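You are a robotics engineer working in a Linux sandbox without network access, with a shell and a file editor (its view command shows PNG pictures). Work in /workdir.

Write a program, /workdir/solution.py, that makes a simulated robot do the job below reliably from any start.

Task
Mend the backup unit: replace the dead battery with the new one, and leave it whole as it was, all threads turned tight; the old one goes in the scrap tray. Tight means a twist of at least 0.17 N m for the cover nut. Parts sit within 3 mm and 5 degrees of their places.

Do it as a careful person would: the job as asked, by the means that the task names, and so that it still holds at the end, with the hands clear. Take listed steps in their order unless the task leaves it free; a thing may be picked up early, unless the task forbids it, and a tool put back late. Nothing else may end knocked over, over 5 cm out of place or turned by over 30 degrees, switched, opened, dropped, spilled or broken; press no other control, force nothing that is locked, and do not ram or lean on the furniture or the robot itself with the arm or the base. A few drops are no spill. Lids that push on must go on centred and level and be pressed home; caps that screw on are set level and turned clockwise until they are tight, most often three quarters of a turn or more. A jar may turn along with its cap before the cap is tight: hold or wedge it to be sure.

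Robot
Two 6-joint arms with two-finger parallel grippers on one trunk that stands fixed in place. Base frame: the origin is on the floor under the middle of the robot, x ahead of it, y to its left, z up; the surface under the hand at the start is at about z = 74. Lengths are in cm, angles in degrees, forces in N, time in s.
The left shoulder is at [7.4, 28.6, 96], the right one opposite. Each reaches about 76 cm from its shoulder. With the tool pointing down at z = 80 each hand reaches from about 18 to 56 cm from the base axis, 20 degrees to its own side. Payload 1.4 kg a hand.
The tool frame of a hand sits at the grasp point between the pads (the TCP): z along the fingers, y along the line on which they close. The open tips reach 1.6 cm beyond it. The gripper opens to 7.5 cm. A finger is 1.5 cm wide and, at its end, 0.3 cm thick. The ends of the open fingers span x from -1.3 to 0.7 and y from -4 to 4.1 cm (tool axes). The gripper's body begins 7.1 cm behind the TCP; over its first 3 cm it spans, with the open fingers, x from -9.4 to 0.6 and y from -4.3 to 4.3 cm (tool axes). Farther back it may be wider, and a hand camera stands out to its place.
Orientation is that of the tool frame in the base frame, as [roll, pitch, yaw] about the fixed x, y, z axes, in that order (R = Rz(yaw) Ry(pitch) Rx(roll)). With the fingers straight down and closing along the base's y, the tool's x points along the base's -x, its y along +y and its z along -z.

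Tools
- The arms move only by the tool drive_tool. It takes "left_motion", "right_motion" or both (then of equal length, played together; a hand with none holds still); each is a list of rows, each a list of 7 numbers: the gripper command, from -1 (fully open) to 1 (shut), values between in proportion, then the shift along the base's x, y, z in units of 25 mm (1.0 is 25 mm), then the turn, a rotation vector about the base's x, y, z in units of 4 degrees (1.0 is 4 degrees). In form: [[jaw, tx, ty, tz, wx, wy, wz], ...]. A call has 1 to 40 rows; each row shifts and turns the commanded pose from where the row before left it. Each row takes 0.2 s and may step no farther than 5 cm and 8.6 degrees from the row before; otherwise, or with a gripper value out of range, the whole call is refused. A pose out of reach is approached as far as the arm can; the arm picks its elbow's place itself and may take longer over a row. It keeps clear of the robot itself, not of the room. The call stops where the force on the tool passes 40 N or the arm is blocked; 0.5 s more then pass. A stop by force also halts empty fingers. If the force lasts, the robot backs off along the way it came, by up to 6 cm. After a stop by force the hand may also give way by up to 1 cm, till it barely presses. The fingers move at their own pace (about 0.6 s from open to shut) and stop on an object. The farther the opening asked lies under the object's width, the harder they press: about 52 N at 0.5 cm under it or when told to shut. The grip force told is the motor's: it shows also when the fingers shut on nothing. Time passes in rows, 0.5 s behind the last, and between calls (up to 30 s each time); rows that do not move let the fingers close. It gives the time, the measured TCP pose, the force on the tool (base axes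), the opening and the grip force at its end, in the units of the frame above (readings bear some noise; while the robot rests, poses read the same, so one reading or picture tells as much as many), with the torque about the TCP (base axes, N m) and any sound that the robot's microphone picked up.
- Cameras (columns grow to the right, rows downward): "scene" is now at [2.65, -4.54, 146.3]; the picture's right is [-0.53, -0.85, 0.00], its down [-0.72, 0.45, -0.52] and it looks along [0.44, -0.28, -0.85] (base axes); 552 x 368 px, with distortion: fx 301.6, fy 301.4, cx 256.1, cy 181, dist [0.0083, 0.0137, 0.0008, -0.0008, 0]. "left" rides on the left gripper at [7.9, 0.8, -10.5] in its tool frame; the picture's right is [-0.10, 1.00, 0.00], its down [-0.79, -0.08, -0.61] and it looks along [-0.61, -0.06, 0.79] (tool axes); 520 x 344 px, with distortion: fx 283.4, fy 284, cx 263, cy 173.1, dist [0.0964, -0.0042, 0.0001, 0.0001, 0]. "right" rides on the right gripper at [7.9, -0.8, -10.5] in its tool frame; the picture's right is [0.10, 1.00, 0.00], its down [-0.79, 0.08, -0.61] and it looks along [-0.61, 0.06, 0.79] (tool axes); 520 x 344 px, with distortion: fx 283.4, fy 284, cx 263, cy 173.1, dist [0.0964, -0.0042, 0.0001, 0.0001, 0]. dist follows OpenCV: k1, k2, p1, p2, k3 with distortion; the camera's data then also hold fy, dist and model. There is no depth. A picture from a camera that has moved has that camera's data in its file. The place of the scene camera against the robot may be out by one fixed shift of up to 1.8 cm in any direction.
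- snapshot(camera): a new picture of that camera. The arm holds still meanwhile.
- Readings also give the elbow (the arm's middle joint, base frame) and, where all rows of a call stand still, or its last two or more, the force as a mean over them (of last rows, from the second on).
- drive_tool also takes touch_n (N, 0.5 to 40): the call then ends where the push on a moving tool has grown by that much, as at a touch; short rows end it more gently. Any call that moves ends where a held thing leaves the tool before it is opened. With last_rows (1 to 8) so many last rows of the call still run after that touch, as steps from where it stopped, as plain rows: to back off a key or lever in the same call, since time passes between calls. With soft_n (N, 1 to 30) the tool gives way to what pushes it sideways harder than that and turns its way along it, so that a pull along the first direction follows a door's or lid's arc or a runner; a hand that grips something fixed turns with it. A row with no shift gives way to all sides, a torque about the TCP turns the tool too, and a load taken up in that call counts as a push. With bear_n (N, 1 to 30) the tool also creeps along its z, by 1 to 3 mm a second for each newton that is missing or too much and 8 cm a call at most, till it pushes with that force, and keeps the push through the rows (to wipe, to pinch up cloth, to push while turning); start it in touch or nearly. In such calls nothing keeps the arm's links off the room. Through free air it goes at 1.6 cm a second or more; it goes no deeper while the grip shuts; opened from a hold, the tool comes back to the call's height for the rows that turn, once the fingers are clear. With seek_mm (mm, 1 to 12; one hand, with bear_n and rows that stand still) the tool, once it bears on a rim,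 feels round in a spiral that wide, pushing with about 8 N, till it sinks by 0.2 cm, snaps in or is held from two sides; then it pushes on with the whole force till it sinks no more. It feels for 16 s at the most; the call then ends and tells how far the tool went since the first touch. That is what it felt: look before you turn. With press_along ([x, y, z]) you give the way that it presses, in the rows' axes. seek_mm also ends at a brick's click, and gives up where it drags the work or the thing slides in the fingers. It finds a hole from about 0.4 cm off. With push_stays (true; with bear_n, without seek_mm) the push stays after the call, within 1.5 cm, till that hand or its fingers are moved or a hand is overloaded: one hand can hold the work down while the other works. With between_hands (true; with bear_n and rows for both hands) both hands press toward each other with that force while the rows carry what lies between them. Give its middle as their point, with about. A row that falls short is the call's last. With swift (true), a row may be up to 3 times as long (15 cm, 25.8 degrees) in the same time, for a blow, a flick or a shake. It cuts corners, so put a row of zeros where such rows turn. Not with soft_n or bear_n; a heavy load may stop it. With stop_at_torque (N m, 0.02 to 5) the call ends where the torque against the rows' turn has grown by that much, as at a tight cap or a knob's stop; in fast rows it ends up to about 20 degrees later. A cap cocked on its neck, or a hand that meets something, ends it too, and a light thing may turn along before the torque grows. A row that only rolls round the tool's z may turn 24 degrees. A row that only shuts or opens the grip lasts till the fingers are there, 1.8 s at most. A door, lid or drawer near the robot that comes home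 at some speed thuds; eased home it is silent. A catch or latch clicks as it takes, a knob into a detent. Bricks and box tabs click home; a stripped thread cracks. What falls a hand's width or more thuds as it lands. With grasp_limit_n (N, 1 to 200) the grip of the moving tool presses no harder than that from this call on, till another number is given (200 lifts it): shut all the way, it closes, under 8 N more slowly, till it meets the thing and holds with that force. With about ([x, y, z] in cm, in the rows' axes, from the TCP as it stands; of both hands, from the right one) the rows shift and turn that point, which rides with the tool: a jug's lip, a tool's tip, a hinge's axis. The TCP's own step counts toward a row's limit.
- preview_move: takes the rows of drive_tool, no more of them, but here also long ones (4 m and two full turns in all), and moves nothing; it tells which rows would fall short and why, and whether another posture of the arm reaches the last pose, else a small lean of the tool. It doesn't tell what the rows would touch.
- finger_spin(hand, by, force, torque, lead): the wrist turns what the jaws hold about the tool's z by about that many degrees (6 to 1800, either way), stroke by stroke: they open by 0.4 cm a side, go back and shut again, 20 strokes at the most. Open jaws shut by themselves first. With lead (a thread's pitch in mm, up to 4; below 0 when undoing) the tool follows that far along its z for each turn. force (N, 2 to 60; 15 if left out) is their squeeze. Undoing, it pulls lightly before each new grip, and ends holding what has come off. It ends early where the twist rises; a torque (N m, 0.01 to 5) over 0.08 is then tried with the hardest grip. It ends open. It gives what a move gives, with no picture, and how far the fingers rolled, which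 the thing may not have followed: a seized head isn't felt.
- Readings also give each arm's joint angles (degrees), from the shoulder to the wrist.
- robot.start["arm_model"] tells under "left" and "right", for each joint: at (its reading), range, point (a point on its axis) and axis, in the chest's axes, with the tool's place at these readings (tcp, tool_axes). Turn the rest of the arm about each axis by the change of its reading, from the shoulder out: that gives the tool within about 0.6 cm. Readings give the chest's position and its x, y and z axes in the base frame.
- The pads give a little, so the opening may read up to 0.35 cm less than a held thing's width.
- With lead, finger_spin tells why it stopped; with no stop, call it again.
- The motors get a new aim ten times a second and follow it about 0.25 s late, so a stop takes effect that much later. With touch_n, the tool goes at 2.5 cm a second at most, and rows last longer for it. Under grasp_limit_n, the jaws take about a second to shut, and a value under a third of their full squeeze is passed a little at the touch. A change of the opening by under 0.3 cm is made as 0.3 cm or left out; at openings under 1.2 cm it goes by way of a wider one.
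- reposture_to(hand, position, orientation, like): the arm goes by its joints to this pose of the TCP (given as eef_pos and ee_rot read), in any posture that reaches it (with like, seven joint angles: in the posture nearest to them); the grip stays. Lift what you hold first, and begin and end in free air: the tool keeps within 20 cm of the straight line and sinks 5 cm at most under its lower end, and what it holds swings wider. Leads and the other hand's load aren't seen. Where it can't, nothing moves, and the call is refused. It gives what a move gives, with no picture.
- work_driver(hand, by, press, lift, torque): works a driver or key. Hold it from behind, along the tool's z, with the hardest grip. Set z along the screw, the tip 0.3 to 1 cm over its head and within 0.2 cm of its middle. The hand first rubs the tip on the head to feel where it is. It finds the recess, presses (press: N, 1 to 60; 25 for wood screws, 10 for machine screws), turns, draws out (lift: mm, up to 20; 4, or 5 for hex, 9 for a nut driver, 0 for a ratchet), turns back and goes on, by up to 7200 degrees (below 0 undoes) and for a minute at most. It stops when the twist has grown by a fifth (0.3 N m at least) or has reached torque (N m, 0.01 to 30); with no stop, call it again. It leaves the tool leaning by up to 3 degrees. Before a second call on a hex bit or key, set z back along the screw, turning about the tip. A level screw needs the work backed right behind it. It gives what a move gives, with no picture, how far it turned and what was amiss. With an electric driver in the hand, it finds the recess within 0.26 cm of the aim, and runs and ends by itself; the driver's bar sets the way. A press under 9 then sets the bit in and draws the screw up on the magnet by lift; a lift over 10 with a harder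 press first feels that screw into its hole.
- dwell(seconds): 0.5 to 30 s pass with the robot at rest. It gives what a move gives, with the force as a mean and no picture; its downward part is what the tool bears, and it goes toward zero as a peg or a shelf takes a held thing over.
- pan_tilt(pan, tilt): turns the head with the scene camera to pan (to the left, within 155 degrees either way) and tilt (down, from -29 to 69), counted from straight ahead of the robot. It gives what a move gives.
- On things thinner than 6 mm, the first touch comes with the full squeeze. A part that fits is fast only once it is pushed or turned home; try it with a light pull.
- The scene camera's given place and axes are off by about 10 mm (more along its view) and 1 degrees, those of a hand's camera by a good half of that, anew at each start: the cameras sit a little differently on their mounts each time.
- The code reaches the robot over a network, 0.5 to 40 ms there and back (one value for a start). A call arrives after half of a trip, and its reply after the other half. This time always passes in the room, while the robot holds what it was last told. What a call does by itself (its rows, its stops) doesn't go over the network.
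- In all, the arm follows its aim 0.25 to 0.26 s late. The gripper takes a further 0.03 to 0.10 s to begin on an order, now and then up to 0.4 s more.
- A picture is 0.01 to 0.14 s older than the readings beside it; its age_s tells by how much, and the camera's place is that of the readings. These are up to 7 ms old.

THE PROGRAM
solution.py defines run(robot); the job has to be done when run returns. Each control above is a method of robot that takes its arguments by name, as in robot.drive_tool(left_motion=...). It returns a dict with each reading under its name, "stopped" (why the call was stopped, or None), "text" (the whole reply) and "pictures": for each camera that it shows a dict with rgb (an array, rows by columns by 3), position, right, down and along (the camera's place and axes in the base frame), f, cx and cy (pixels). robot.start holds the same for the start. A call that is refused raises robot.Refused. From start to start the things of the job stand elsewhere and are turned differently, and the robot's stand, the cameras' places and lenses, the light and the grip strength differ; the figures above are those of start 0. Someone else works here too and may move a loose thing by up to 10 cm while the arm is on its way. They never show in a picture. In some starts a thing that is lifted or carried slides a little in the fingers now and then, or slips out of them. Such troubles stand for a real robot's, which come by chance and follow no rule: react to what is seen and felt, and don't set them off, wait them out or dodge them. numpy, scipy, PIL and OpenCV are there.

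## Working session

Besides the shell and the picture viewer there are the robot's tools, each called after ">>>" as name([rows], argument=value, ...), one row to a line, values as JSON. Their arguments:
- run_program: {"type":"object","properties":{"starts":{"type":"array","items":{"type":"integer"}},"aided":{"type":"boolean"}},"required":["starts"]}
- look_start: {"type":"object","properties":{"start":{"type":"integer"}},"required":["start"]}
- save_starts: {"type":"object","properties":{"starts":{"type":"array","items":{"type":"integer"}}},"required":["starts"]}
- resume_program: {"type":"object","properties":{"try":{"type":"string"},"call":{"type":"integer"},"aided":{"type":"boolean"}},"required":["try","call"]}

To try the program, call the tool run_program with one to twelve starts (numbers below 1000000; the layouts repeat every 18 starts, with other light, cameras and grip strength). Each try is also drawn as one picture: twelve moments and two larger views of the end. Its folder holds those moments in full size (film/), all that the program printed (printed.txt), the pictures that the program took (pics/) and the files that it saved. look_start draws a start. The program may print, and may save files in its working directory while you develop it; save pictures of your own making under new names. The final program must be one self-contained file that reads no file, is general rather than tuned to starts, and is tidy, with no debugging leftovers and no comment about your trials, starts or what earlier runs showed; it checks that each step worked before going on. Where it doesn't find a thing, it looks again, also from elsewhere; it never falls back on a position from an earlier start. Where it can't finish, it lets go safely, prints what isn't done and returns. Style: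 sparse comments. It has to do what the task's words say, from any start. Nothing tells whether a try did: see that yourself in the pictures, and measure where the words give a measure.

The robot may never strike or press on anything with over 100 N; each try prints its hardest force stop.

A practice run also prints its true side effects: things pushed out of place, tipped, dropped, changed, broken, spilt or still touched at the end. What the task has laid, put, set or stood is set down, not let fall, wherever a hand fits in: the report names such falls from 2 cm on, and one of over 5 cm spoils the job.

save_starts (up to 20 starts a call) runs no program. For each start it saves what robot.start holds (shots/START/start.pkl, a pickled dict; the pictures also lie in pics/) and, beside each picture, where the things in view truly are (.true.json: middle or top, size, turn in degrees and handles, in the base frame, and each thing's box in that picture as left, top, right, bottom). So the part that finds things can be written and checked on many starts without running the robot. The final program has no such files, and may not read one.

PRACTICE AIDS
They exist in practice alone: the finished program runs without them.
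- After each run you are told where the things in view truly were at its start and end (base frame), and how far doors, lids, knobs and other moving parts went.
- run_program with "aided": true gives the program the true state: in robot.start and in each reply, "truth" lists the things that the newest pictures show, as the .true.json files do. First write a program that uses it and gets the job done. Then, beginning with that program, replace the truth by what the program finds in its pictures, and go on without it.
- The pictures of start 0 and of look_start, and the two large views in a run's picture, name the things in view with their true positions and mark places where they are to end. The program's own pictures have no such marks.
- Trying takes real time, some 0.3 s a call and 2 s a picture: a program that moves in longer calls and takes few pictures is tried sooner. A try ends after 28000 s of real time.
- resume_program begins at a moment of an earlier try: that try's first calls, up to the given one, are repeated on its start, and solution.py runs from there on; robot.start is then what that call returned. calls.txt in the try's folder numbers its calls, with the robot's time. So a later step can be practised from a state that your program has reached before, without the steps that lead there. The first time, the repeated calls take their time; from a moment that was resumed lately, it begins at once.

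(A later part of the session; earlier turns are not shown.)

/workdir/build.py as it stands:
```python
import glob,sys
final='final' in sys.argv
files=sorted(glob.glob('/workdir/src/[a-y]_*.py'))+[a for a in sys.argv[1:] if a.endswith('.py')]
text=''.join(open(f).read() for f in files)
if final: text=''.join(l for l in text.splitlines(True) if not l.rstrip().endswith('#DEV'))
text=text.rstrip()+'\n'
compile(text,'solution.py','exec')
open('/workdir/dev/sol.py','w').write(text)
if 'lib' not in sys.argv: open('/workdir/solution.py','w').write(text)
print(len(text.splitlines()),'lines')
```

View /workdir/runs/033_start32/film.png

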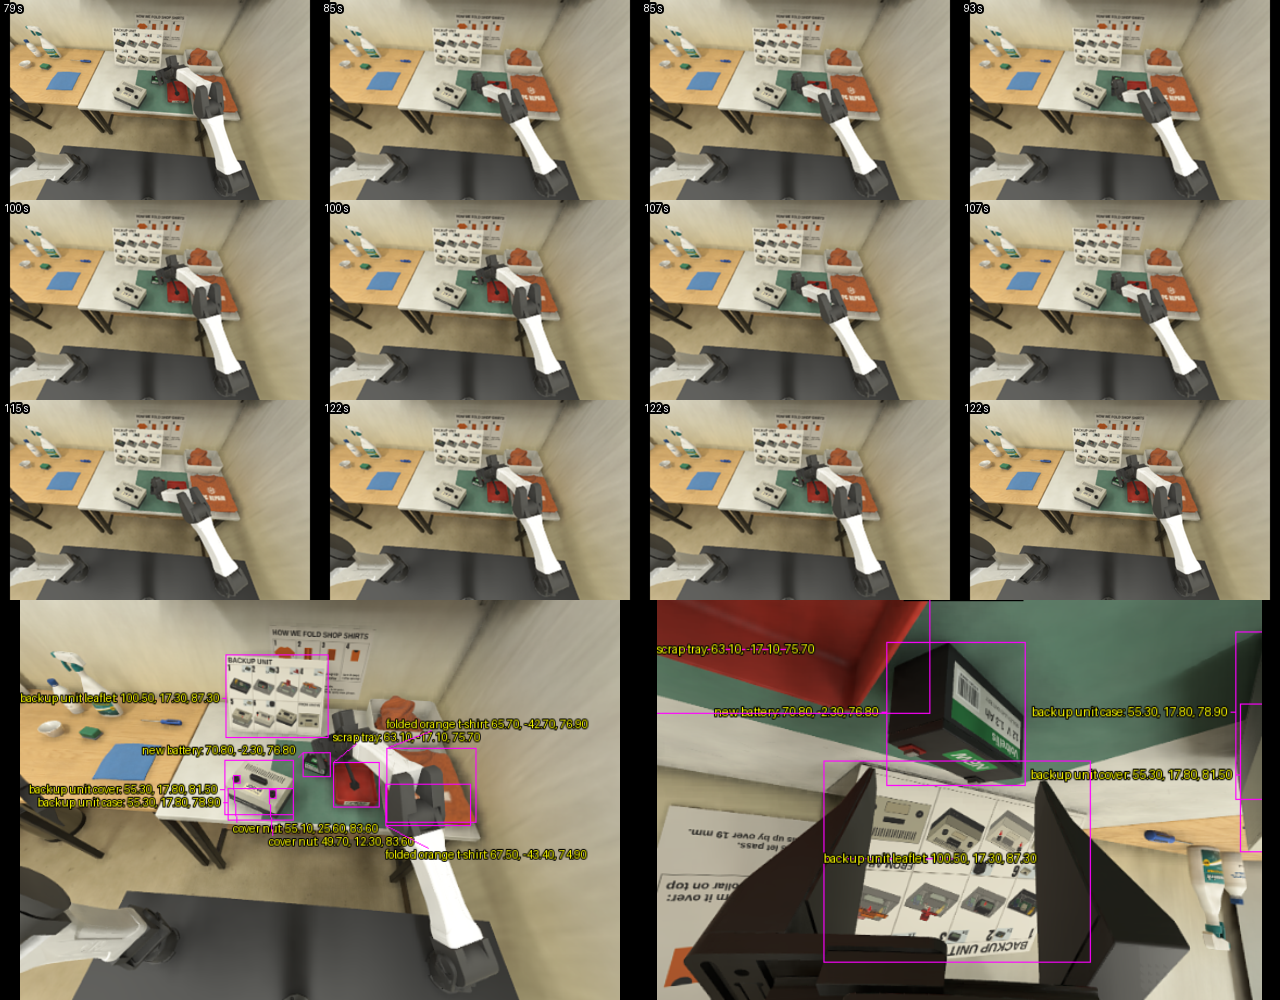

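```bash
cd /workdir && cat tmp/off.py; echo ------; cat tmp/h4.py; echo ------; cat tmp/ed.py; echo -----; cat tmp/sm.py; echo ----; cat dev/hooks.py; echo ----; cat dev/lay.py | head -40
```

```text
from mv import *
from lay import LAY
import sol
sol.log=lambda *a:None
class A(Arm):
    def __init__(s,n):
        s.name=n; s.side=1 if n=='left' else -1; s.offset=np.zeros(6); s.play=np.zeros(6); s.base=np.eye(4); s.load=None; s.raw=HOME
def view(st):
    if st in (0,1,3,6,7,9,13,16): return snap(f'20:{st}:3')
    if st in (4,12): return snap(f'26:{st}:1')
    v=View(pickle.load(open(f'/workdir/runs/006_start{st}/snap005.pkl','rb'))['pic'])
    v.hide([np.array([[x,s*y,z] for x in (14,34) for y in (38,47) for z in (101,125)],float) for s in (1,-1)]); return v
def job(st):
    j=Job.__new__(Job); j.arms=[A('left'),A('right')]
    j.case,j.tray=Thing('backup unit',CASE),Thing('scrap tray',TRAY)
    j.nuts=[make_nut(f'{side} nut',stud) for side,stud in zip(('left','right'),STUDS)]
    j.cover,j.bar,j.bridge=make_cover(),make_bar(),make_bridge(); j.dead,j.new=make_battery('dead battery',DEAD),make_battery('new battery',NEW)
    for p in (*j.nuts,j.cover,j.bar,j.bridge,j.dead): p.inside=True
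    j.things=[j.case,j.tray,*j.nuts,j.cover,j.bar,j.bridge,j.dead,j.new]
    U,N,Tr=(standing(*p) for p in LAY[st]); j.note(j.case,U); j.new.T=N; j.tray.T=Tr
    f=f'/workdir/tmp/ground{st}.pkl'
    if not os.path.exists(f):
        v=view(st); T,s=v.search(CLOSED,U[:3,3],5,np.eye(4),(),(),(.5,1,1)); v.camera[:3,3]-=T[:3,3]-U[:3,3]
        pickle.dump(bare_ground(v,j.placed()),open(f,'wb'))
    j.bare,j.clutter=pickle.load(open(f,'rb')); return j
def fetch(j,out):
    for k in range(8):
        r=j.plan(j.new,j.case) or j.plan(j.new,j.case,(*j.nuts,j.cover,j.bar,j.bridge))
        if r: out.append(show_route(r)); return True
        b=j.new; terrain=j.terrain(b); ways=list(itertools.product(j.arms,PINCHES))
        costs=[terrain.effort(a,b.T[None]@g.T,g.opening,HOVER)[0]+g.cost for a,g in ways]
        if min(costs)<np.inf:
            a,g=ways[np.argmin(costs)]; a.raw=a.ik(b.T@g.T); s=plan_slide(j.arms,a,terrain,b)
            out.append(f'pinch {a.name} {g.askew} {g.lean} c{min(costs):.1f} {a.raw.round()} slide {s and gap(a.T,s[0]).round()[[0,1,5]]}')
            if not s: return False
            b.T=s[1]
        else:
            try: a,s,e,b.T=plan_push(j.arms,terrain,b)
            except Trouble as t: out.append(str(t)); return False
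            out.append(f'push {a.name} {s[:2,3].round()} {(e-s)[:2,3].round(1)} -> {b.T[:2,3].round(1)} {yaw_of(b.T):.0f}')
    return False
if __name__=='__main__':
    for st in map(int,sys.argv[1:]):
        j=job(st); out=[]; t=time.time(); ok=fetch(j,out); print('==',st,ok,'t%.0f'%(time.time()-t)); [print('   ',o) for o in out]
------
exec(open('h2.py').read().split("if __name__")[0])
def loop(j,rng,out):
    b=j.new; true=b.T.copy(); mu=rng.uniform(0,.2); c2=rng.uniform(18,32)
    for k in range(12):
        b.T=true@standing(*rng.normal(size=2)*.2,rng.normal()*.7,0)
        r=j.plan(j.new,j.case) or j.plan(j.new,j.case,(*j.nuts,j.cover,j.bar,j.bridge))
        if r: out.append(show_route(r)); return True
        terrain=j.terrain(b); ways=list(itertools.product(j.arms,PINCHES))
        costs=[terrain.effort(a,b.T[None]@g.T,g.opening,HOVER)[0]+g.cost for a,g in ways]
        if min(costs)<np.inf:
            a,g=ways[np.argmin(costs)]; a.raw=a.ik(b.T@g.T)-a.offset; s=plan_slide(j.arms,a,terrain,b)
            out.append(f'pinch {a.name} {g.askew} {g.lean} c{min(costs):.1f} {a.raw.round()} slide {s and gap(a.T,s[0]).round()[[0,1,5]]}')
            if not s: return False
            true=s[1]
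        else:
            t=time.time()
            try: a,s,e,after=plan_push(j.arms,terrain,b)
            except Trouble as t: out.append(str(t)); return False
            true=sim(true,pose(p=rng.normal(size=3)*.2)@s,pose(p=rng.normal(size=3)*.35)@e,mu,c2)
            out.append(f'push {a.name} {s[:2,3].round()} {(e-s)[:2,3].round(1)} -> {after[:2,3].round(1)} {yaw_of(after):.0f} true {true[:2,3].round(1)} {yaw_of(true):.0f} t{time.time()-t:.0f}')
    return False
if __name__=='__main__':
  for a in sys.argv[1:]:
    st,seed=map(int,a.split(':')); j=job(st); out=[]; ok=loop(j,np.random.default_rng(seed),out); print('==',a,ok); [print('   ',o) for o in out]
------
def sub(f,a,b,n=1):
    f='/workdir/src/'+f if not f.startswith('/') else f
    s=open(f).read(); assert s.count(a)>=1,(f,a); assert n!=1 or s.count(a)==1,('many',f,a); open(f,'w').write(s.replace(a,b))
def cut(f,a,b,new):
    """replace from the start of a up to (not including) b"""
    f='/workdir/src/'+f
    s=open(f).read(); assert s.count(a)==1,(f,a,s.count(a)); i=s.index(a); j=s.index(b,i+len(a)) if b else len(s); open(f,'w').write(s[:i]+new+s[j:])
-----
import sys,re,glob
for pat in sys.argv[1:]:
  for d in sorted(glob.glob(f'/workdir/runs/{pat}*')):
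    print('##',d.split('/')[-1])
    try: L=open(d+'/log.txt').read().splitlines()
    except FileNotFoundError: continue
    step=''; out=[]; do=[]
    for l in L:
        w=l.split(); k=w[2] if len(w)>2 else ''
        if k=='===': step=w[4]; continue
        show=k in('TROUBLE','SHORT','DROPPED','bad','pinch','slide','push','pushed','restored') or (k=='STOPPED' and 'torque grew' not in l) or (k=='spot' and step!='0')
        if k=='above':
            m=re.search(r'above (\D+) (\d+)',l); show=int(m.group(2))>0
        if k=='rubbed': show=True
        if k=='see':
            m=re.search(r'fit (\S+) (\d+) like (\S+) \[(.*?)\]',l); g=[float(x) for x in m.group(4).split()]
            show=float(m.group(1))<.5 or float(m.group(3))<.5 or max(map(abs,g[:2]))>1
        if k=='gauge':
            m=re.search(r'fit (\S+) (\d+) in tool \[(.*?)\]',l); g=[float(x) for x in m.group(3).split()]
            show=float(m.group(1))<.55 or max(map(abs,g[:3]))>.4 or max(map(abs,g[3:]))>3
        if k=='seat':
            m=re.search(r'(\S+) \[(.*?)\]',l); g=[float(x) for x in m.group(2).split()]
            show=float(m.group(1))<.5 or max(map(abs,g[:3]))>.2 or max(map(abs,g[3:5]))>2.5
        if k=='do' and 'True' in l: show=True
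        if k=='route' and 'NONE' in l: show=True
        if show: print(' s'+step,re.sub(r'\s+',' ',l.replace('np.float64','').replace('array',''))[:170])
----
import pickle, os, time, glob, numpy as np, cv2
np.set_printoptions(precision=2, suppress=True, linewidth=200)
DEV=dict(n=0, calls=0, clock=0, truth=[], f=None, t0=time.process_time())
def log(*a):
    if DEV['f'] is None: DEV['f']=open('log.txt','a')
    print('%d %.0f'%(DEV['calls'],DEV['clock']), *[('%.2f'%x if isinstance(x,(float,np.floating)) else x) for x in a], file=DEV['f'], flush=True)
def keep(name, obj):
    with open(name+'.pkl','ab') as f: pickle.dump(obj,f)
def note_call(r):
    DEV['calls']+=1; DEV['clock']=r.get('clock',DEV['clock']); DEV['truth']=r.get('truth',DEV['truth'])
def keep_view(v, cam, r, **k):
    v.n=DEV['n']; v.cam=cam
    pickle.dump(dict(cam=cam,pic=v.picture,camera=v.camera,hidden=np.packbits(v.hidden),truth=DEV['truth'],r={a:b for a,b in r.items() if a not in('pictures','truth','text','arm_model')},**k),open('snap%03d.pkl'%DEV['n'],'wb'))
    log('snap',DEV['n'],cam); DEV['n']+=1
def keep_marks(v):
    if hasattr(v,'n') and hasattr(v,'marks'): pickle.dump(v.marks,open('marks%03d.pkl'%v.n,'wb'))
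NAMES={'backup unit':'backup unit case','left nut':'cover nut','right nut':'cover nut','cover':'backup unit cover'}
def error(name,T,shape):
    best=None
    for t in DEV['truth'] or []:
        if t['name']==NAMES.get(name,name):
            P=shape.blocks().reshape(-1,3); c=(P.min(0)+P.max(0))/2
            if name=='backup unit': c[2]=4.95
            if 'top' in t: c[2]=.4
            d=np.r_[T[:3,:3]@c+T[:3,3]-t.get('centre',t.get('top')),(np.degrees(np.arctan2(T[1,0],T[0,0]))-t['yaw']+180)%360-180]
            if best is None or np.abs(d[:3]).sum()<np.abs(best[:3]).sum(): best=d
    return best
def show_route(route):
    return ' ; '.join('%s x%.1f yaw%.0f lean%.0f ->(%.0f,%.0f,%.0f) c%.1f'%(l.arm.name[0],l.grip.T[0,3],np.degrees(np.arctan2(-l.grip.T[0,1],l.grip.T[1,1])),l.grip.lean,*l.target[:2,3],np.degrees(np.arctan2(l.target[1,0],l.target[0,0])),l.cost) for l in route) or 'NONE'
def state(job):
    s={k:v for k,v in job.__dict__.items() if isinstance(v,(np.ndarray,float,int))}
    s['_arms']=[{k:v for k,v in a.__dict__.items() if k not in('link','load','hold')} for a in job.arms]
    s['_things']=[{k:getattr(t,k) for k in('T','inside','claims','astray')} for t in job.things]
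    return s
def checkpoint(job,i,name):
    log('=== STEP',i,name,'cpu %.0f'%(time.process_time()-DEV['t0']))
    r=job.link.readings
    pickle.dump((i,r['clock'],r['left_eef_pos'],r['right_eef_pos'],state(job),DEV['calls']),open('ck_%02d.pkl'%i,'wb'))
def load_state(job,s):
    s=dict(s)
    for a,d in zip(job.arms,s.pop('_arms')): a.__dict__.update(d)
    for t,d in zip(job.things,s.pop('_things')): t.__dict__.update(d)
    job.__dict__.update(s)
def restore(job,g):
    r=job.link.readings
    if r['clock']<1: return 0
    for f in sorted(glob.glob('/workdir/runs/*/ck_*.pkl'),reverse=True):
        i,c,l,rr,s,n=pickle.load(open(f,'rb'))
        if abs(c-r['clock'])<.15 and np.abs(np.r_[l,rr]-np.r_[r['left_eef_pos'],r['right_eef_pos']]).max()<.1:
            load_state(job,s); DEV['calls']=n; log('restored',f); return i
    raise RuntimeError('no checkpoint')
def keep_track(view,job,kind,thing,T,spread,others,frame,match):
    keep_marks(view)
    names={id(t.shape):t.name for t in job.things}
    keep('tracks',dict(n=view.n,kind=kind,thing=thing.name,inside=[t.name for t in job.things if t.inside],T=T,spread=spread,others=[(names[id(s)],U) for s,U in others],frame=frame,out=match.T,fit=match.fit))
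----
from base import *
LAY={0:((49.4,-6.7,-157),(31.5,-49.3,148),(14.4,-50.8,-140)),1:((49.9,37.2,-91),(58.3,1.0,-102),(50.8,-18.9,-72)),2:((50.8,20.7,-62),(56.7,1.4,-100),(41.3,-10.6,-83)),
3:((52.1,17.9,-73),(70.9,-13.6,-85),(50.9,-23.6,-93)),4:((41.5,34.4,-62),(56.4,.7,-168),(40.5,-16.5,-88)),5:((49.9,29.5,-61),(70.7,-4.6,-3),(53.2,-22.2,-122)),
6:((55.4,23.2,-117),(71.9,-11.1,-25),(52.9,-24.1,-107)),7:((49.1,10.2,-73),(73.8,11.2,-47),(70.2,-6.9,-34)),8:((53,13.8,-66),(59.2,-5.5,-91),(44.8,-17.2,-86)),
9:((47.5,28.3,-134),(66.1,-9.1,-129),(60.4,-26.3,-84)),10:((53.8,20.4,-148),(59.6,.3,-72),(42.3,-15.9,-84)),11:((42.2,29.3,-112),(54.7,-5,151),(47.3,-23.1,-67)),
12:((48,23.2,-36),(59.6,-4.9,-94),(50.7,-20.4,-96)),13:((50.9,18.8,-74),(68.5,.2,-119),(60,-21.7,-92)),14:((55.3,17.8,-112),(73,-1.5,-92),(63.1,-17.1,-88)),
15:((46.5,18.6,-97),(69.4,9.7,-44),(66.8,-13,-50)),16:((48.7,30.8,-122),(63.7,-7.1,-77),(47.1,-17.4,-99)),17:((52.5,19.7,-72),(71.9,-8.2,147),(53.6,-26.1,-88))}
def P(x,z=74): return pose(Rz(x[2]),[x[0],x[1],z])
```

```bash
cd /workdir && cat src/c_vision.py
```

```text
# ---------------------------------------------------------------- shapes and their outlines

class Shape:
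    """Coloured boxes and upright cylinders, with sample points along their edges."""

    def __init__(self, origin=(0, 0, 0), step=0.3):
        self.origin, self.step = np.array(origin, float), step
        self.boxes, self.cylinders = np.zeros((0, 9), 'f4'), np.zeros((0, 8), 'f4')
        self.edges = np.zeros((0, 11))  # point, direction, outward, rounding, weight

    def _edge(self, a, b, outward, rounding, weight, step):
        n = max(1, round(norm(b - a) / (step or self.step)))
        rows = [[*(a + u * (b - a)), *unit(b - a), *outward, rounding, weight] for u in (np.arange(n) + 0.5) / n]
        self.edges = np.vstack([self.edges, rows])

    def box(self, x, y, z, colour, rounding=0.0, weight=1.0, step=None):
        low, high = np.sort([x, y, z]).T - self.origin
        self.boxes = np.vstack([self.boxes, [*low, *high, *colour]]).astype('f4')
        thin = high - low < 0.05
        for k, si, sj in itertools.product(range(3), (-1, 1), (-1, 1)):
            i, j = (k + 1) % 3, (k + 2) % 3
            if not weight or thin[k] or (thin[i] and si < 0) or (thin[j] and sj < 0):
                continue
            outward = np.zeros(3)
            outward[i], outward[j] = si, sj
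            a = (low + high) / 2 + outward * ((high - low) / 2 - rounding)
            b = a.copy()
            a[k], b[k] = low[k] + rounding, high[k] - rounding
            self._edge(a, b, outward, rounding, weight, step)
        return self

    def cylinder(self, x, y, radius, z, colour, weight=1.0, step=None):
        low, high = np.array([[x, y, z[0]], [x, y, z[1]]]) - self.origin
        self.cylinders = np.vstack([self.cylinders, [*low[:2], radius, low[2], high[2], *colour]]).astype('f4')
        if weight:
            tall = z[1] - z[0] > 0.05
            spokes = rz(np.linspace(0, 360, max(10, int(6.3 * radius / (step or self.step))), False))
            for centre in (low, high) if tall else (high,):
                rows = [[*(centre + radius * R[:, 0]), *R[:, 1], *R[:, 0], 0, weight] for R in spokes]
                self.edges = np.vstack([self.edges, rows])
            for a, b in ((low, high), (high, low)) if tall else ():
                self._edge(a, b, np.zeros(3), radius, weight, step)
        return self

    def plus(self, other, shift):
        both = Shape()
        both.boxes = np.vstack([self.boxes, other.boxes + [*shift, *shift, 0, 0, 0]]).astype('f4')
        both.cylinders = np.vstack([self.cylinders,
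                                    other.cylinders + [*shift[:2], 0, shift[2], shift[2], 0, 0, 0]]).astype('f4')
        both.edges = np.vstack([self.edges, other.edges + [*shift, *np.zeros(8)]])
        return both

    def blocks(self):
        """The eight corners of a box round each piece."""
        bounds = [b[:6].reshape(2, 3).T for b in self.boxes]
        bounds += [[(x - r, x + r), (y - r, y + r), (z0, z1)] for x, y, r, z0, z1 in self.cylinders[:, :5]]
        return np.array([list(itertools.product(*b)) for b in bounds], float)

    def cast(self, eye, rays):
        """Depth, colour and face number of what each ray meets first."""
        rays, eye = np.where(np.abs(rays) < 1e-7, 1e-7, rays).astype('f4'), eye.astype('f4')
        B, C = self.boxes, self.cylinders
        ends = [((B[:, i] - eye[i]) / rays[:, i, None], (B[:, 3 + i] - eye[i]) / rays[:, i, None]) for i in range(3)]
        near = np.array([np.minimum(*e) for e in ends])
        box_in, box_out = near.max(0), np.min([np.maximum(*e) for e in ends], 0)
        dx, dy = eye[0] - C[:, 0], eye[1] - C[:, 1]
        a, b = (rays[:, :2] ** 2).sum(1)[:, None], rays[:, :1] * dx + rays[:, 1:2] * dy
        root = np.sqrt(np.maximum(b * b - a * (dx * dx + dy * dy - C[:, 2] ** 2), 0))
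        z0, z1 = (C[:, 3] - eye[2]) / rays[:, 2:], (C[:, 4] - eye[2]) / rays[:, 2:]
        wall, cap = (-b - root) / a, np.minimum(z0, z1)
        enter = np.hstack([box_in, np.maximum(wall, cap)])
        leave = np.hstack([box_out, np.minimum((root - b) / a, np.maximum(z0, z1))])
        enter[(enter >= leave) | (enter < 0)] = np.inf
        rows, first = np.arange(len(rays)), enter.argmin(1)
        depth = enter[rows, first]
        axis = np.hstack([(near[1] == box_in) + 2 * (near[2] == box_in), 2 * (cap > wall)])[rows, first].clip(0, 2)
        colour = np.vstack([B[:, 6:], C[:, 5:]])[first] * np.where(axis == 2, 1, 0.7)[:, None]
        colour[np.isinf(depth)] = np.nan
        return depth, colour, np.where(np.isinf(depth), -1, 3 * first + axis)


def cast(scene, rays):
    """Casts rays from the origin on a list of (shape, pose); faces of the first shape are under 3000."""
    depth, colour, face = np.full(len(rays), 1e4), np.full((len(rays), 3), np.nan), np.full(len(rays), -1)
    for i, (shape, T) in enumerate(scene):
        d, c, f = shape.cast(inv(T)[:3, 3], rays @ T[:3, :3])
        m = d < depth
        depth[m], colour[m], face[m] = d[m], c[m], f[m] + 3000 * i
    return depth, colour, face


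def sample(image, uv):
    uv = uv.astype('f4')
    return cv2.remap(image, uv[..., 0], uv[..., 1], cv2.INTER_LINEAR, borderMode=cv2.BORDER_REPLICATE)


class Outline:
    """Edge points of a shape, with their direction, outward normal and the colour step across them."""

    def __init__(self, points, along, outward, step, weight):
        self.points, self.along, self.outward, self.step, self.weight = points, along, outward, step, weight
        self.known = np.abs(step).sum(1) > 0


class Match:
    def __init__(self, T, fit, count):
        self.T, self.fit, self.count = T, fit, count


class View:
    """A picture and the pose of its camera. Public methods take poses in the base frame."""

    def __init__(self, picture):
        self.picture = picture
        self.camera = pose(np.array([picture['right'], picture['down'], picture['along']]).T, picture['position'])
        rgb = picture['rgb'].astype('f4')
        self.smooth, self.log = cv2.GaussianBlur(rgb, (0, 0), 0.7), np.log(rgb + 15)
        self.hidden = np.zeros(rgb.shape[:2], bool)

    def project(self, P):
        p = self.picture
        z = np.maximum(P[..., 2], 1e-3)
        x, y = np.clip(P[..., 0] / z, -2, 2), np.clip(P[..., 1] / z, -2, 2)
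        k1, k2, p1, p2, k3 = p['dist']
        r = np.minimum(x * x + y * y, 4)
        g = 1 + r * (k1 + r * (k2 + r * k3))
        return np.stack([(x * g + 2 * p1 * x * y + p2 * (r + 2 * x * x)) * p['f'] + p['cx'],
                         (y * g + p1 * (r + 2 * y * y) + 2 * p2 * x * y) * p['fy'] + p['cy']], -1)

    def shows(self, uv):
        rows, columns = self.hidden.shape
        u, v = np.moveaxis(np.round(uv).astype(int), -1, 0)
        inside = (u > 3) & (u < columns - 4) & (v > 3) & (v < rows - 4)
        return inside & ~self.hidden[v.clip(0, rows - 1), u.clip(0, columns - 1)]

    def _outline(self, scene, frame):
        shape, T = scene[0]
        E, R = shape.edges, T[:3, :3]
        P, along, outward = apply(T, E[:, :3]), E[:, 3:6] @ R.T, E[:, 6:9] @ R.T
        N = unit(np.cross(P, along))
        facing = (N * outward).sum(1)
        N[facing < 0] *= -1
        corner, rim = np.abs(E[:, 6:9]).sum(1) > 1.9, np.abs(facing) >= 0.999
        P = P + np.where((corner & ~rim)[:, None], unit(outward), N) * E[:, 9:10]
        seen = (P[:, 2] > 2) & self.shows(self.project(P)) & (np.abs((unit(P) * along).sum(1)) < 0.97)
        P, N, E, blunt = P[seen], N[seen], E[seen], (corner & rim)[seen]
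        distance = norm(P)
        offset = N * (0.7 * distance / self.picture['f'] + 0.45 * E[:, 9] * blunt)[:, None]
        (d0, c0, f0), (d1, c1, f1) = cast(scene, unit(P - offset)), cast(scene, unit(P + offset))
        room = 0.25 + E[:, 9] + 0.008 * distance
        own = np.where(d0 < d1, f0, f1) < 3000
        keep = (f0 != f1) & (np.abs(np.minimum(d0, d1) - distance) < room)
        keep &= own | (np.abs(np.maximum(d0, d1) - distance) < room)
        keep &= (f0 % 3 != f1 % 3) | (np.abs(d0 - d1) > 0.3) | (c0 != c1).any(1)
        step = c1 - c0
        for inner, outer, sign in ((c0, c1, 1), (c1, c0, -1)):
            hue, open_air = inner - inner.mean(1, keepdims=True), np.isnan(outer[:, 0])
            step[open_air & (inner.max(1) < 90)] = 60 * sign
            vivid = open_air & (hue.max(1) > 40)
            step[vivid] = -sign * hue[vivid]
        step = np.nan_to_num(step)
        faint = norm(step) < 25
        step[faint] = 0
        weight = E[:, 10] * np.where(faint, 0.4, 1)
        along, R = E[keep, 3:6] @ R.T, frame[:3, :3]
        return Outline(apply(inv(frame), P[keep]), along @ R, N[keep] @ R, unit(step[keep]), weight[keep])

    def _normals(self, outline, T):
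        uv = self.project(apply(T, outline.points))
        t = unit(self.project(apply(T, outline.points + 0.02 * outline.along)) - uv)
        n = np.c_[-t[:, 1], t[:, 0]]
        out = self.project(apply(T, outline.points + 0.02 * outline.outward)) - uv
        return uv, n * np.sign((out * n).sum(1))[:, None]

    def _edges(self, outline, T, reach):
        """The picture's edge next to each outline point, its normal and how sure it is."""
        uv, n = self._normals(outline, T)
        s = np.arange(-reach - 0.5, reach + 0.75, 0.5)
        across = uv[:, None] + s[None, :, None] * n[:, None]
        values = sum(sample(self.smooth, across + k * (n[:, None, ::-1] * [1, -1])) for k in (-1, 0, 1)) / 3
        g, s = values[:, 2:] - values[:, :-2], s[1:-1]
        g = np.where(outline.known[:, None], (g * outline.step[:, None]).sum(2), norm(g))
        peak = np.pad((g[:, 1:-1] >= g[:, :-2]) & (g[:, 1:-1] > g[:, 2:]), ((0, 0), (1, 1)))
        score = peak * np.sqrt(np.maximum(g, 0)) * np.exp(-(s / reach) ** 2)
        rows, j = np.arange(len(g)), score.argmax(1).clip(1, len(s) - 2)
        a, b, c = g[rows, j - 1], g[rows, j], g[rows, j + 1]
        at = s[j] + 0.5 * np.clip((a - c) / np.minimum(2 * (a - 2 * b + c), -1e-6), -1, 1)
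        return uv + at[:, None] * n, n, outline.weight * (score.max(1) > 0) * np.clip((b - 2) / 10, 0, 1)

    def _gradients(self, outline, T, n):
        """How far each outline point moves along n in the picture for a small twist of T."""
        P = apply(T, outline.points)
        uv = self.project(P)
        G = np.stack([((self.project(P + 1e-3 * e) - uv) * n).sum(1) * 1e3 for e in T[:3, :3].T], 1)
        return uv, np.c_[G, np.radians(np.cross(outline.points, G))]

    def _scores(self, outline, Ts, width):
        """How well each of the poses Ts puts the outline on colour steps of the expected kind."""
        image = cv2.GaussianBlur(np.sqrt(self.smooth + 10), (0, 0), width / 2)
        k = np.linspace(0, len(outline.points) - 1, min(160, len(outline.points))).astype(int)
        n, uv = self._normals(outline, Ts[0])[1][k], self.project(apply(Ts, outline.points[k]))
        step = sample(image, uv + width * n) - sample(image, uv - width * n)
        g = np.where(outline.known[k], (step * outline.step[k]).sum(2), 0.5 * norm(step))
        return (np.tanh(g / 2.5) * self.shows(uv)) @ outline.weight[k] / outline.weight[k].sum()

    def _anneal(self, outline_at, prior, spread):
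        """Promising poses round the prior, drawn at random and judged in ever sharper pictures."""
        random = np.random.default_rng(0)
        X = np.vstack([np.zeros(6), 1.3 * spread * random.normal(size=(1500, 6))])
        outline = outline_at(prior)
        if len(outline.points) < 8:
            return []
        J = self._gradients(outline, prior, self._normals(outline, prior)[1])[1] * spread
        H, found = J.T @ J / len(J), []
        for width in np.geomspace(np.clip(np.sqrt(np.trace(H)) / 3, 2.5, 11), 1.2, 6):
            score = self._scores(outline, prior @ twist(X), width) - 0.003 * ((X / spread) ** 2).sum(1)
            X = X[np.argsort(-score)[:25]]
            found.append(prior @ twist(X[0]))
            outline = max(outline_at(found[-1]), outline, key=lambda o: len(o.points) >= 8)
            scatter = np.linalg.inv(H / (0.45 * width) ** 2 + 4 * np.eye(6))
            X = np.vstack([X, np.repeat(X, 24, 0) + spread * random.multivariate_normal(np.zeros(6), scatter, 600)])
        return found[1::2]

    def _refine(self, outline_at, T, prior, spread, reaches):
        W = np.diag(1 / np.array([*spread, 0.2]) ** 2)
        for i, reach in enumerate(reaches):
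            if i in (0, len(reaches) - 2):
                outline = outline_at(T)
            if len(outline.points) < 8:
                return Match(T, 0, 0)
            at, n, sure = self._edges(outline, T, reach)
            dark, bleed = np.sign(outline.step.sum(1)), 0
            for _ in range(3):
                uv, J = self._gradients(outline, T, n)
                J, r = np.c_[J, dark], ((at - uv) * n).sum(1)
                w = sure / (1 + ((r - bleed * dark) / (0.25 * reach)) ** 2) ** 2
                x = np.linalg.solve(J.T @ (J * w[:, None]) + W, J.T @ (w * r) - W @ [*untwist(inv(prior) @ T), 0])
                T, bleed = T @ twist(x), x[6]
        match = Match(T, sure @ (np.abs(r - bleed * dark) < 1) / outline.weight.sum(), len(r))
        match.marks, match.r, match.sure = (uv, w > .3 * outline.weight), r - bleed * dark, sure  #DEV
        return match

    def track(self, shape, T, spread, others=(), frame=None):
        """Fits the shape's pose near T. The spread is that of shifts and turns in the frame."""
        to_camera, spread = inv(self.camera), np.array(spread, float)
        frame = T if frame is None else frame
        prior, inner = to_camera @ frame, inv(frame) @ T
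        others = [(s, to_camera @ U) for s, U in others]

        def outline_at(U):
            return self._outline([(shape, U @ inner)] + others, U)

        def merit(match):
            return match.fit * min(1, match.count / 40) - 0.004 * ((untwist(inv(prior) @ match.T) / spread) ** 2).sum()

        starts = [prior, *self._anneal(outline_at, prior, spread)]
        match = max((self._refine(outline_at, start, prior, spread, (5, 3, 2, 2)) for start in starts), key=merit)
        match.T = self.camera @ match.T @ inner
        self.marks = getattr(self, 'marks', []) + [getattr(match, 'marks', ([], []))]  #DEV
        return match

    def flat(self, xs, ys, z):
        """The picture's log colours on a level grid, and where it has any."""
        x, y = np.meshgrid(xs, ys, indexing='ij')
        uv = self.project(apply(inv(self.camera), np.stack([x, y, 0 * x + z], -1)))
        return sample(self.log, uv), self.shows(uv)

    def likeness(self, shape, T, others=(), alone=False):
        """How well the picture's colours agree with the shape's, 1 at best; alone: beyond what the others explain."""
        scene = [(s, inv(self.camera) @ U) for s, U in [(shape, T), *others]]
        P = apply(scene[0][1], shape.blocks().reshape(-1, 3))
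        P = P[:, :2] / np.maximum(P[:, 2:], 1)
        low, high = np.maximum(P.min(0), -1), np.minimum(P.max(0), 1)
        x, y = np.meshgrid(*np.linspace(low - 0.12 * (high - low), high + 0.12 * (high - low), 60).T)
        rays = unit(np.stack([x, y, 0 * x + 1], -1))
        _, colour, face = cast(scene, rays.reshape(-1, 3))
        uv = self.project(rays)
        use = cv2.dilate(((face >= 0) & (face < 3000)).reshape(60, 60).astype('u1'), np.ones((9, 9))) > 0
        use &= self.shows(uv)
        if use.sum() < 200:
            return 0.0

        def agreement(colour):
            a, b = expected(colour[use.ravel()]), sample(self.log, uv)[use]
            a, b = a - a.mean(0), b - b.mean(0)
            return 2 * (a * b).sum() / ((a * a).sum() + (b * b).sum() + 1e-6)

        without = max(0, agreement(cast(scene[1:], rays.reshape(-1, 3))[1])) if alone else 0
        return (agreement(colour) - without) / (1 - without)

    def search(self, shape, centre, radius, rest, avoid, others, doubt):
        """Looks for the shape within radius of centre; gives pose and likeness.

        rest is its pose over the table, doubt the spread of that in height and tilt."""
        corners = apply(rest, shape.blocks().reshape(-1, 3))
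        half = 1.15 * norm(corners[:, :2]).max() + 0.5
        cell, top = max(half / 32, radius / 220), TABLE + np.percentile(corners[:, 2], 70)
        small, large = (np.arange(-n, n + 1) * cell for n in (int(half / cell), int((half + radius) / cell)))
        image, shown = self.flat(centre[0] + large, centre[1] + large, top)
        if shown.sum() < 50:
            return None, 0.0
        image = np.where(shown[..., None], image - np.median(image[shown], 0), 0).astype('f4')
        x, y = combos(small, small)
        eye = self.camera[:3, 3]
        rays = unit(np.c_[x + centre[0], y + centre[1], 0 * x + top] - eye)
        best, best_yaw = -1, 0
        for yaw in range(0, 360, 8) if half > 3 else [0]:
            colour = cast([(shape, pose(p=-eye) @ standing(*centre[:2], yaw) @ rest)], rays)[1]
            colour = colour.reshape(len(small), len(small), 3)
            use = cv2.dilate(np.isfinite(colour[..., 0]).astype('f4'), np.ones((7, 7)))
            a = cv2.GaussianBlur(expected(colour), (0, 0), 0.7)
            a = (a - a[use > 0].mean(0)) * use[..., None]
            sums = [cv2.matchTemplate(c, use, cv2.TM_CCORR) for c in (*cv2.split(image), (image ** 2).sum(2))]
            variance = sums[3] - sum(s * s for s in sums[:3]) / use.sum()
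            score = 2 * cv2.matchTemplate(image, a, cv2.TM_CCORR) / (variance + (a * a).sum())
            best, best_yaw = np.maximum(best, score), np.where(score > best, yaw, best_yaw)
        found, offsets = [], (np.indices(best.shape).transpose(1, 2, 0) - len(best) // 2) * cell
        for place in avoid:
            best[norm(centre[:2] + offsets - place[:2]) < 2.5] = -1
        best[norm(offsets) > radius] = -1
        for _ in range(3):
            i, j = np.unravel_index(best.argmax(), best.shape)
            place = centre[:2] + offsets[i, j]
            cv2.circle(best, (int(j), int(i)), len(small) // 3, -1, -1)
            for yaw in (best_yaw[i, j], best_yaw[i, j] + 180):
                match = self.track(shape, standing(*place, yaw) @ rest, (2 * cell, 2 * cell, *doubt, 5), others)
                found.append((match.T, self.likeness(shape, match.T, others, True) * min(1, 0.5 + match.fit)))
        return max(found, key=lambda f: f[1])

    def fit_fingers(self, width, given):
        """The tool's pose in the camera, from the outline of the fingers."""
        steps = np.arange(-1.75, 1.8, 0.25)
        Ts = np.concatenate([[given], given @ pose(p=np.transpose(combos(steps, steps, steps)))])
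        start = Ts[self._scores(finger_outline(width, given), Ts, 4).argmax()]
        return self._refine(lambda T: finger_outline(width, T), start, given, (3, 3, 3, 1.2, 1.2, 1.2),
                            (10, 8, 6, 4, 3, 2, 2))

    def hide(self, solids):
        """Marks what lies behind these convex sets of points as not shown."""
        mask = np.zeros(self.hidden.shape, 'u1')
        for points in solids:
            uv = self.project(apply(inv(self.camera), points))
            cv2.fillConvexPoly(mask, cv2.convexHull(np.round(uv).astype('i4')), 1)
        self.hidden |= mask > 0

    def filled(self, other):
        """This view with its hidden parts taken from another picture of the same camera."""
        view = View({**self.picture, 'rgb': np.where(self.hidden[..., None], other.picture['rgb'], self.picture['rgb'])})
        view.camera, view.hidden = self.camera, self.hidden & other.hidden
        return view

    def hide_fingers(self, width, mount):
        mask = np.zeros(self.hidden.shape, 'u1')
        patches = [[[0.6, -6.5, -6.25], [0.6, 0, -6.25], [0.6, 6.5, -6.25], [0, 5, -9.5], [0, -5, -9.5]]]
        for side in (-1, 1):
            v, y = finger(side, width), side * width / 2
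            patches += [[*v, [-7, y, -6]], [*v[3:8], [0.6, y, -6.5]]]
        for patch in patches:
            cv2.fillPoly(mask, [np.round(self.project(apply(mount, patch))).astype('i4')], 1)
        self.hidden = cv2.dilate(mask, np.ones((7, 7), 'u1')) > 0


def expected(colour):
    return np.log(np.where(np.isnan(colour), [120, 140, 125], colour) + 15).astype('f4')


def finger(side, width):
    profile = np.array([[-5.72, 0.275, -4.22], [-1.755, 0.005, 0.15], [-0.49, 0.005, 1.56], [0.535, 0.015, 1.575],
                        [0.6, 0.265, 1.595], [0.61, 0.76, -1.165], [0.64, 2.325, -4.995], [0.7, 2.55, -6.4],
                        [0.3, 2.6, -7.3], [-3, 2.6, -7.3]])
    return (profile + [0, width / 2, 0]) * [1, side, 1]


def finger_outline(width, mount):
    eye, rows = inv(mount)[:3, 3], []
    for side in (-1, 1):
        v = finger(side, width)
        for i, (n, a, b) in enumerate([(14, 0.25, 1), (12, 0, 1), (5, 0, 1), (2, 0, 1), (12, 0, 1), (18, 0, 0.85)]):
            if i >= 3 or eye[1] * side < width / 2 - 0.3:
                along = unit(v[i + 1] - v[i])
                for u in a + (b - a) * (np.arange(n) + 0.5) / n:
                    p = v[i] + u * (v[i + 1] - v[i])
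                    rows.append([p, along, -side * unit(np.cross(p - eye, along)), unit(np.ones(3))])
    return Outline(*np.swapaxes(rows, 0, 1), np.ones(len(rows)))
```

```bash
cd /workdir && cp -r src tmp/src_033 && python build.py lib && cd tmp && timeout 550 python off.py 0 1 2 3 4 5 6 7 8 9 10 11 12 13 15 16 17 2>&1 | cut -c1-200
```

```text
2058 lines
== 0 True t0
    r x0.0 yaw180 lean20 ->(49,-5,-157) c2.0
== 1 True t4
    r x1.5 yaw180 lean40 ->(42,10,-135) c10.6 ; l x0.0 yaw180 lean10 ->(48,37,-91) c10.6
== 2 True t3
    r x0.0 yaw180 lean40 ->(39,8,-90) c9.8 ; l x0.0 yaw-0 lean10 ->(49,20,-62) c9.8
== 3 True t4
    push right [ 74. -20.] [-1.   5.6] -> [ 69.6 -10.1] -74
    push right [ 74. -16.] [-2.   5.3] -> [67.7 -6.8] -64
    pinch left 34 57 c9.9 [30. 74. 47.  2. 90.  0.] slide [-13.   0.  15.]
    l x0.0 yaw-0 lean40 ->(50,17,-73) c3.2
== 4 True t5
    r x0.0 yaw180 lean40 ->(40,10,-105) c8.3 ; l x0.0 yaw-0 lean10 ->(40,33,-62) c8.3
== 5 True t3
    r x-3.0 yaw-0 lean55 ->(52,10,15) c15.2 ; l x0.0 yaw-0 lean20 ->(48,28,-61) c15.2
== 6 True t2
    r x-3.0 yaw-0 lean60 ->(46,6,105) c19.6 ; l x0.0 yaw180 lean20 ->(53,24,-117) c19.6
== 7 True t4
    l x-3.0 yaw-0 lean60 ->(51,46,-15) c17.5 ; l x0.0 yaw-0 lean20 ->(47,10,-73) c17.5
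== 8 True t4
    r x-1.5 yaw180 lean55 ->(39,6,-90) c15.5 ; l x0.0 yaw-0 lean20 ->(51,13,-66) c15.5
== 9 True t4
    r x3.0 yaw180 lean40 ->(48,6,-165) c10.5 ; l x0.0 yaw180 lean20 ->(46,30,-134) c10.5
== 10 True t4
    l x-1.5 yaw-0 lean40 ->(38,36,90) c12.0 ; l x0.0 yaw180 lean10 ->(53,22,-148) c12.0
== 11 True t0
    l x0.0 yaw180 lean40 ->(40,30,-112) c3.0
== 12 True t4
    r x1.5 yaw180 lean48 ->(40,-1,-105) c13.8 ; l x0.0 yaw-0 lean10 ->(47,21,-36) c13.8
== 13 True t4
    pinch right -34 52 c8.2 [24. 70. 52.  6. 88. -2.] slide [-13.   0.   0.]
    r x0.0 yaw180 lean30 ->(48,-2,-75) c10.3 ; l x0.0 yaw-0 lean20 ->(49,18,-74) c10.3
== 15 True t2
    l x-1.5 yaw-0 lean48 ->(36,40,-45) c12.5 ; l x0.0 yaw-0 lean10 ->(44,19,-97) c12.5
== 16 True t5
    pinch left 14 52 c7.4 [ 25.  74.  42.  19.  61. -26.] slide [-10.   8.  15.]
    l x0.0 yaw-0 lean30 ->(46,8,60) c9.3 ; l x0.0 yaw180 lean10 ->(47,32,-122) c9.3
== 17 True t4
    pinch right 34 52 c8.7 [ 23.  75.  41.  14. 107.  14.] slide [-12.  -4.   0.]
    r x0.0 yaw180 lean40 ->(46,-1,-90) c10.0 ; l x0.0 yaw-0 lean20 ->(50,19,-72) c10.0
```

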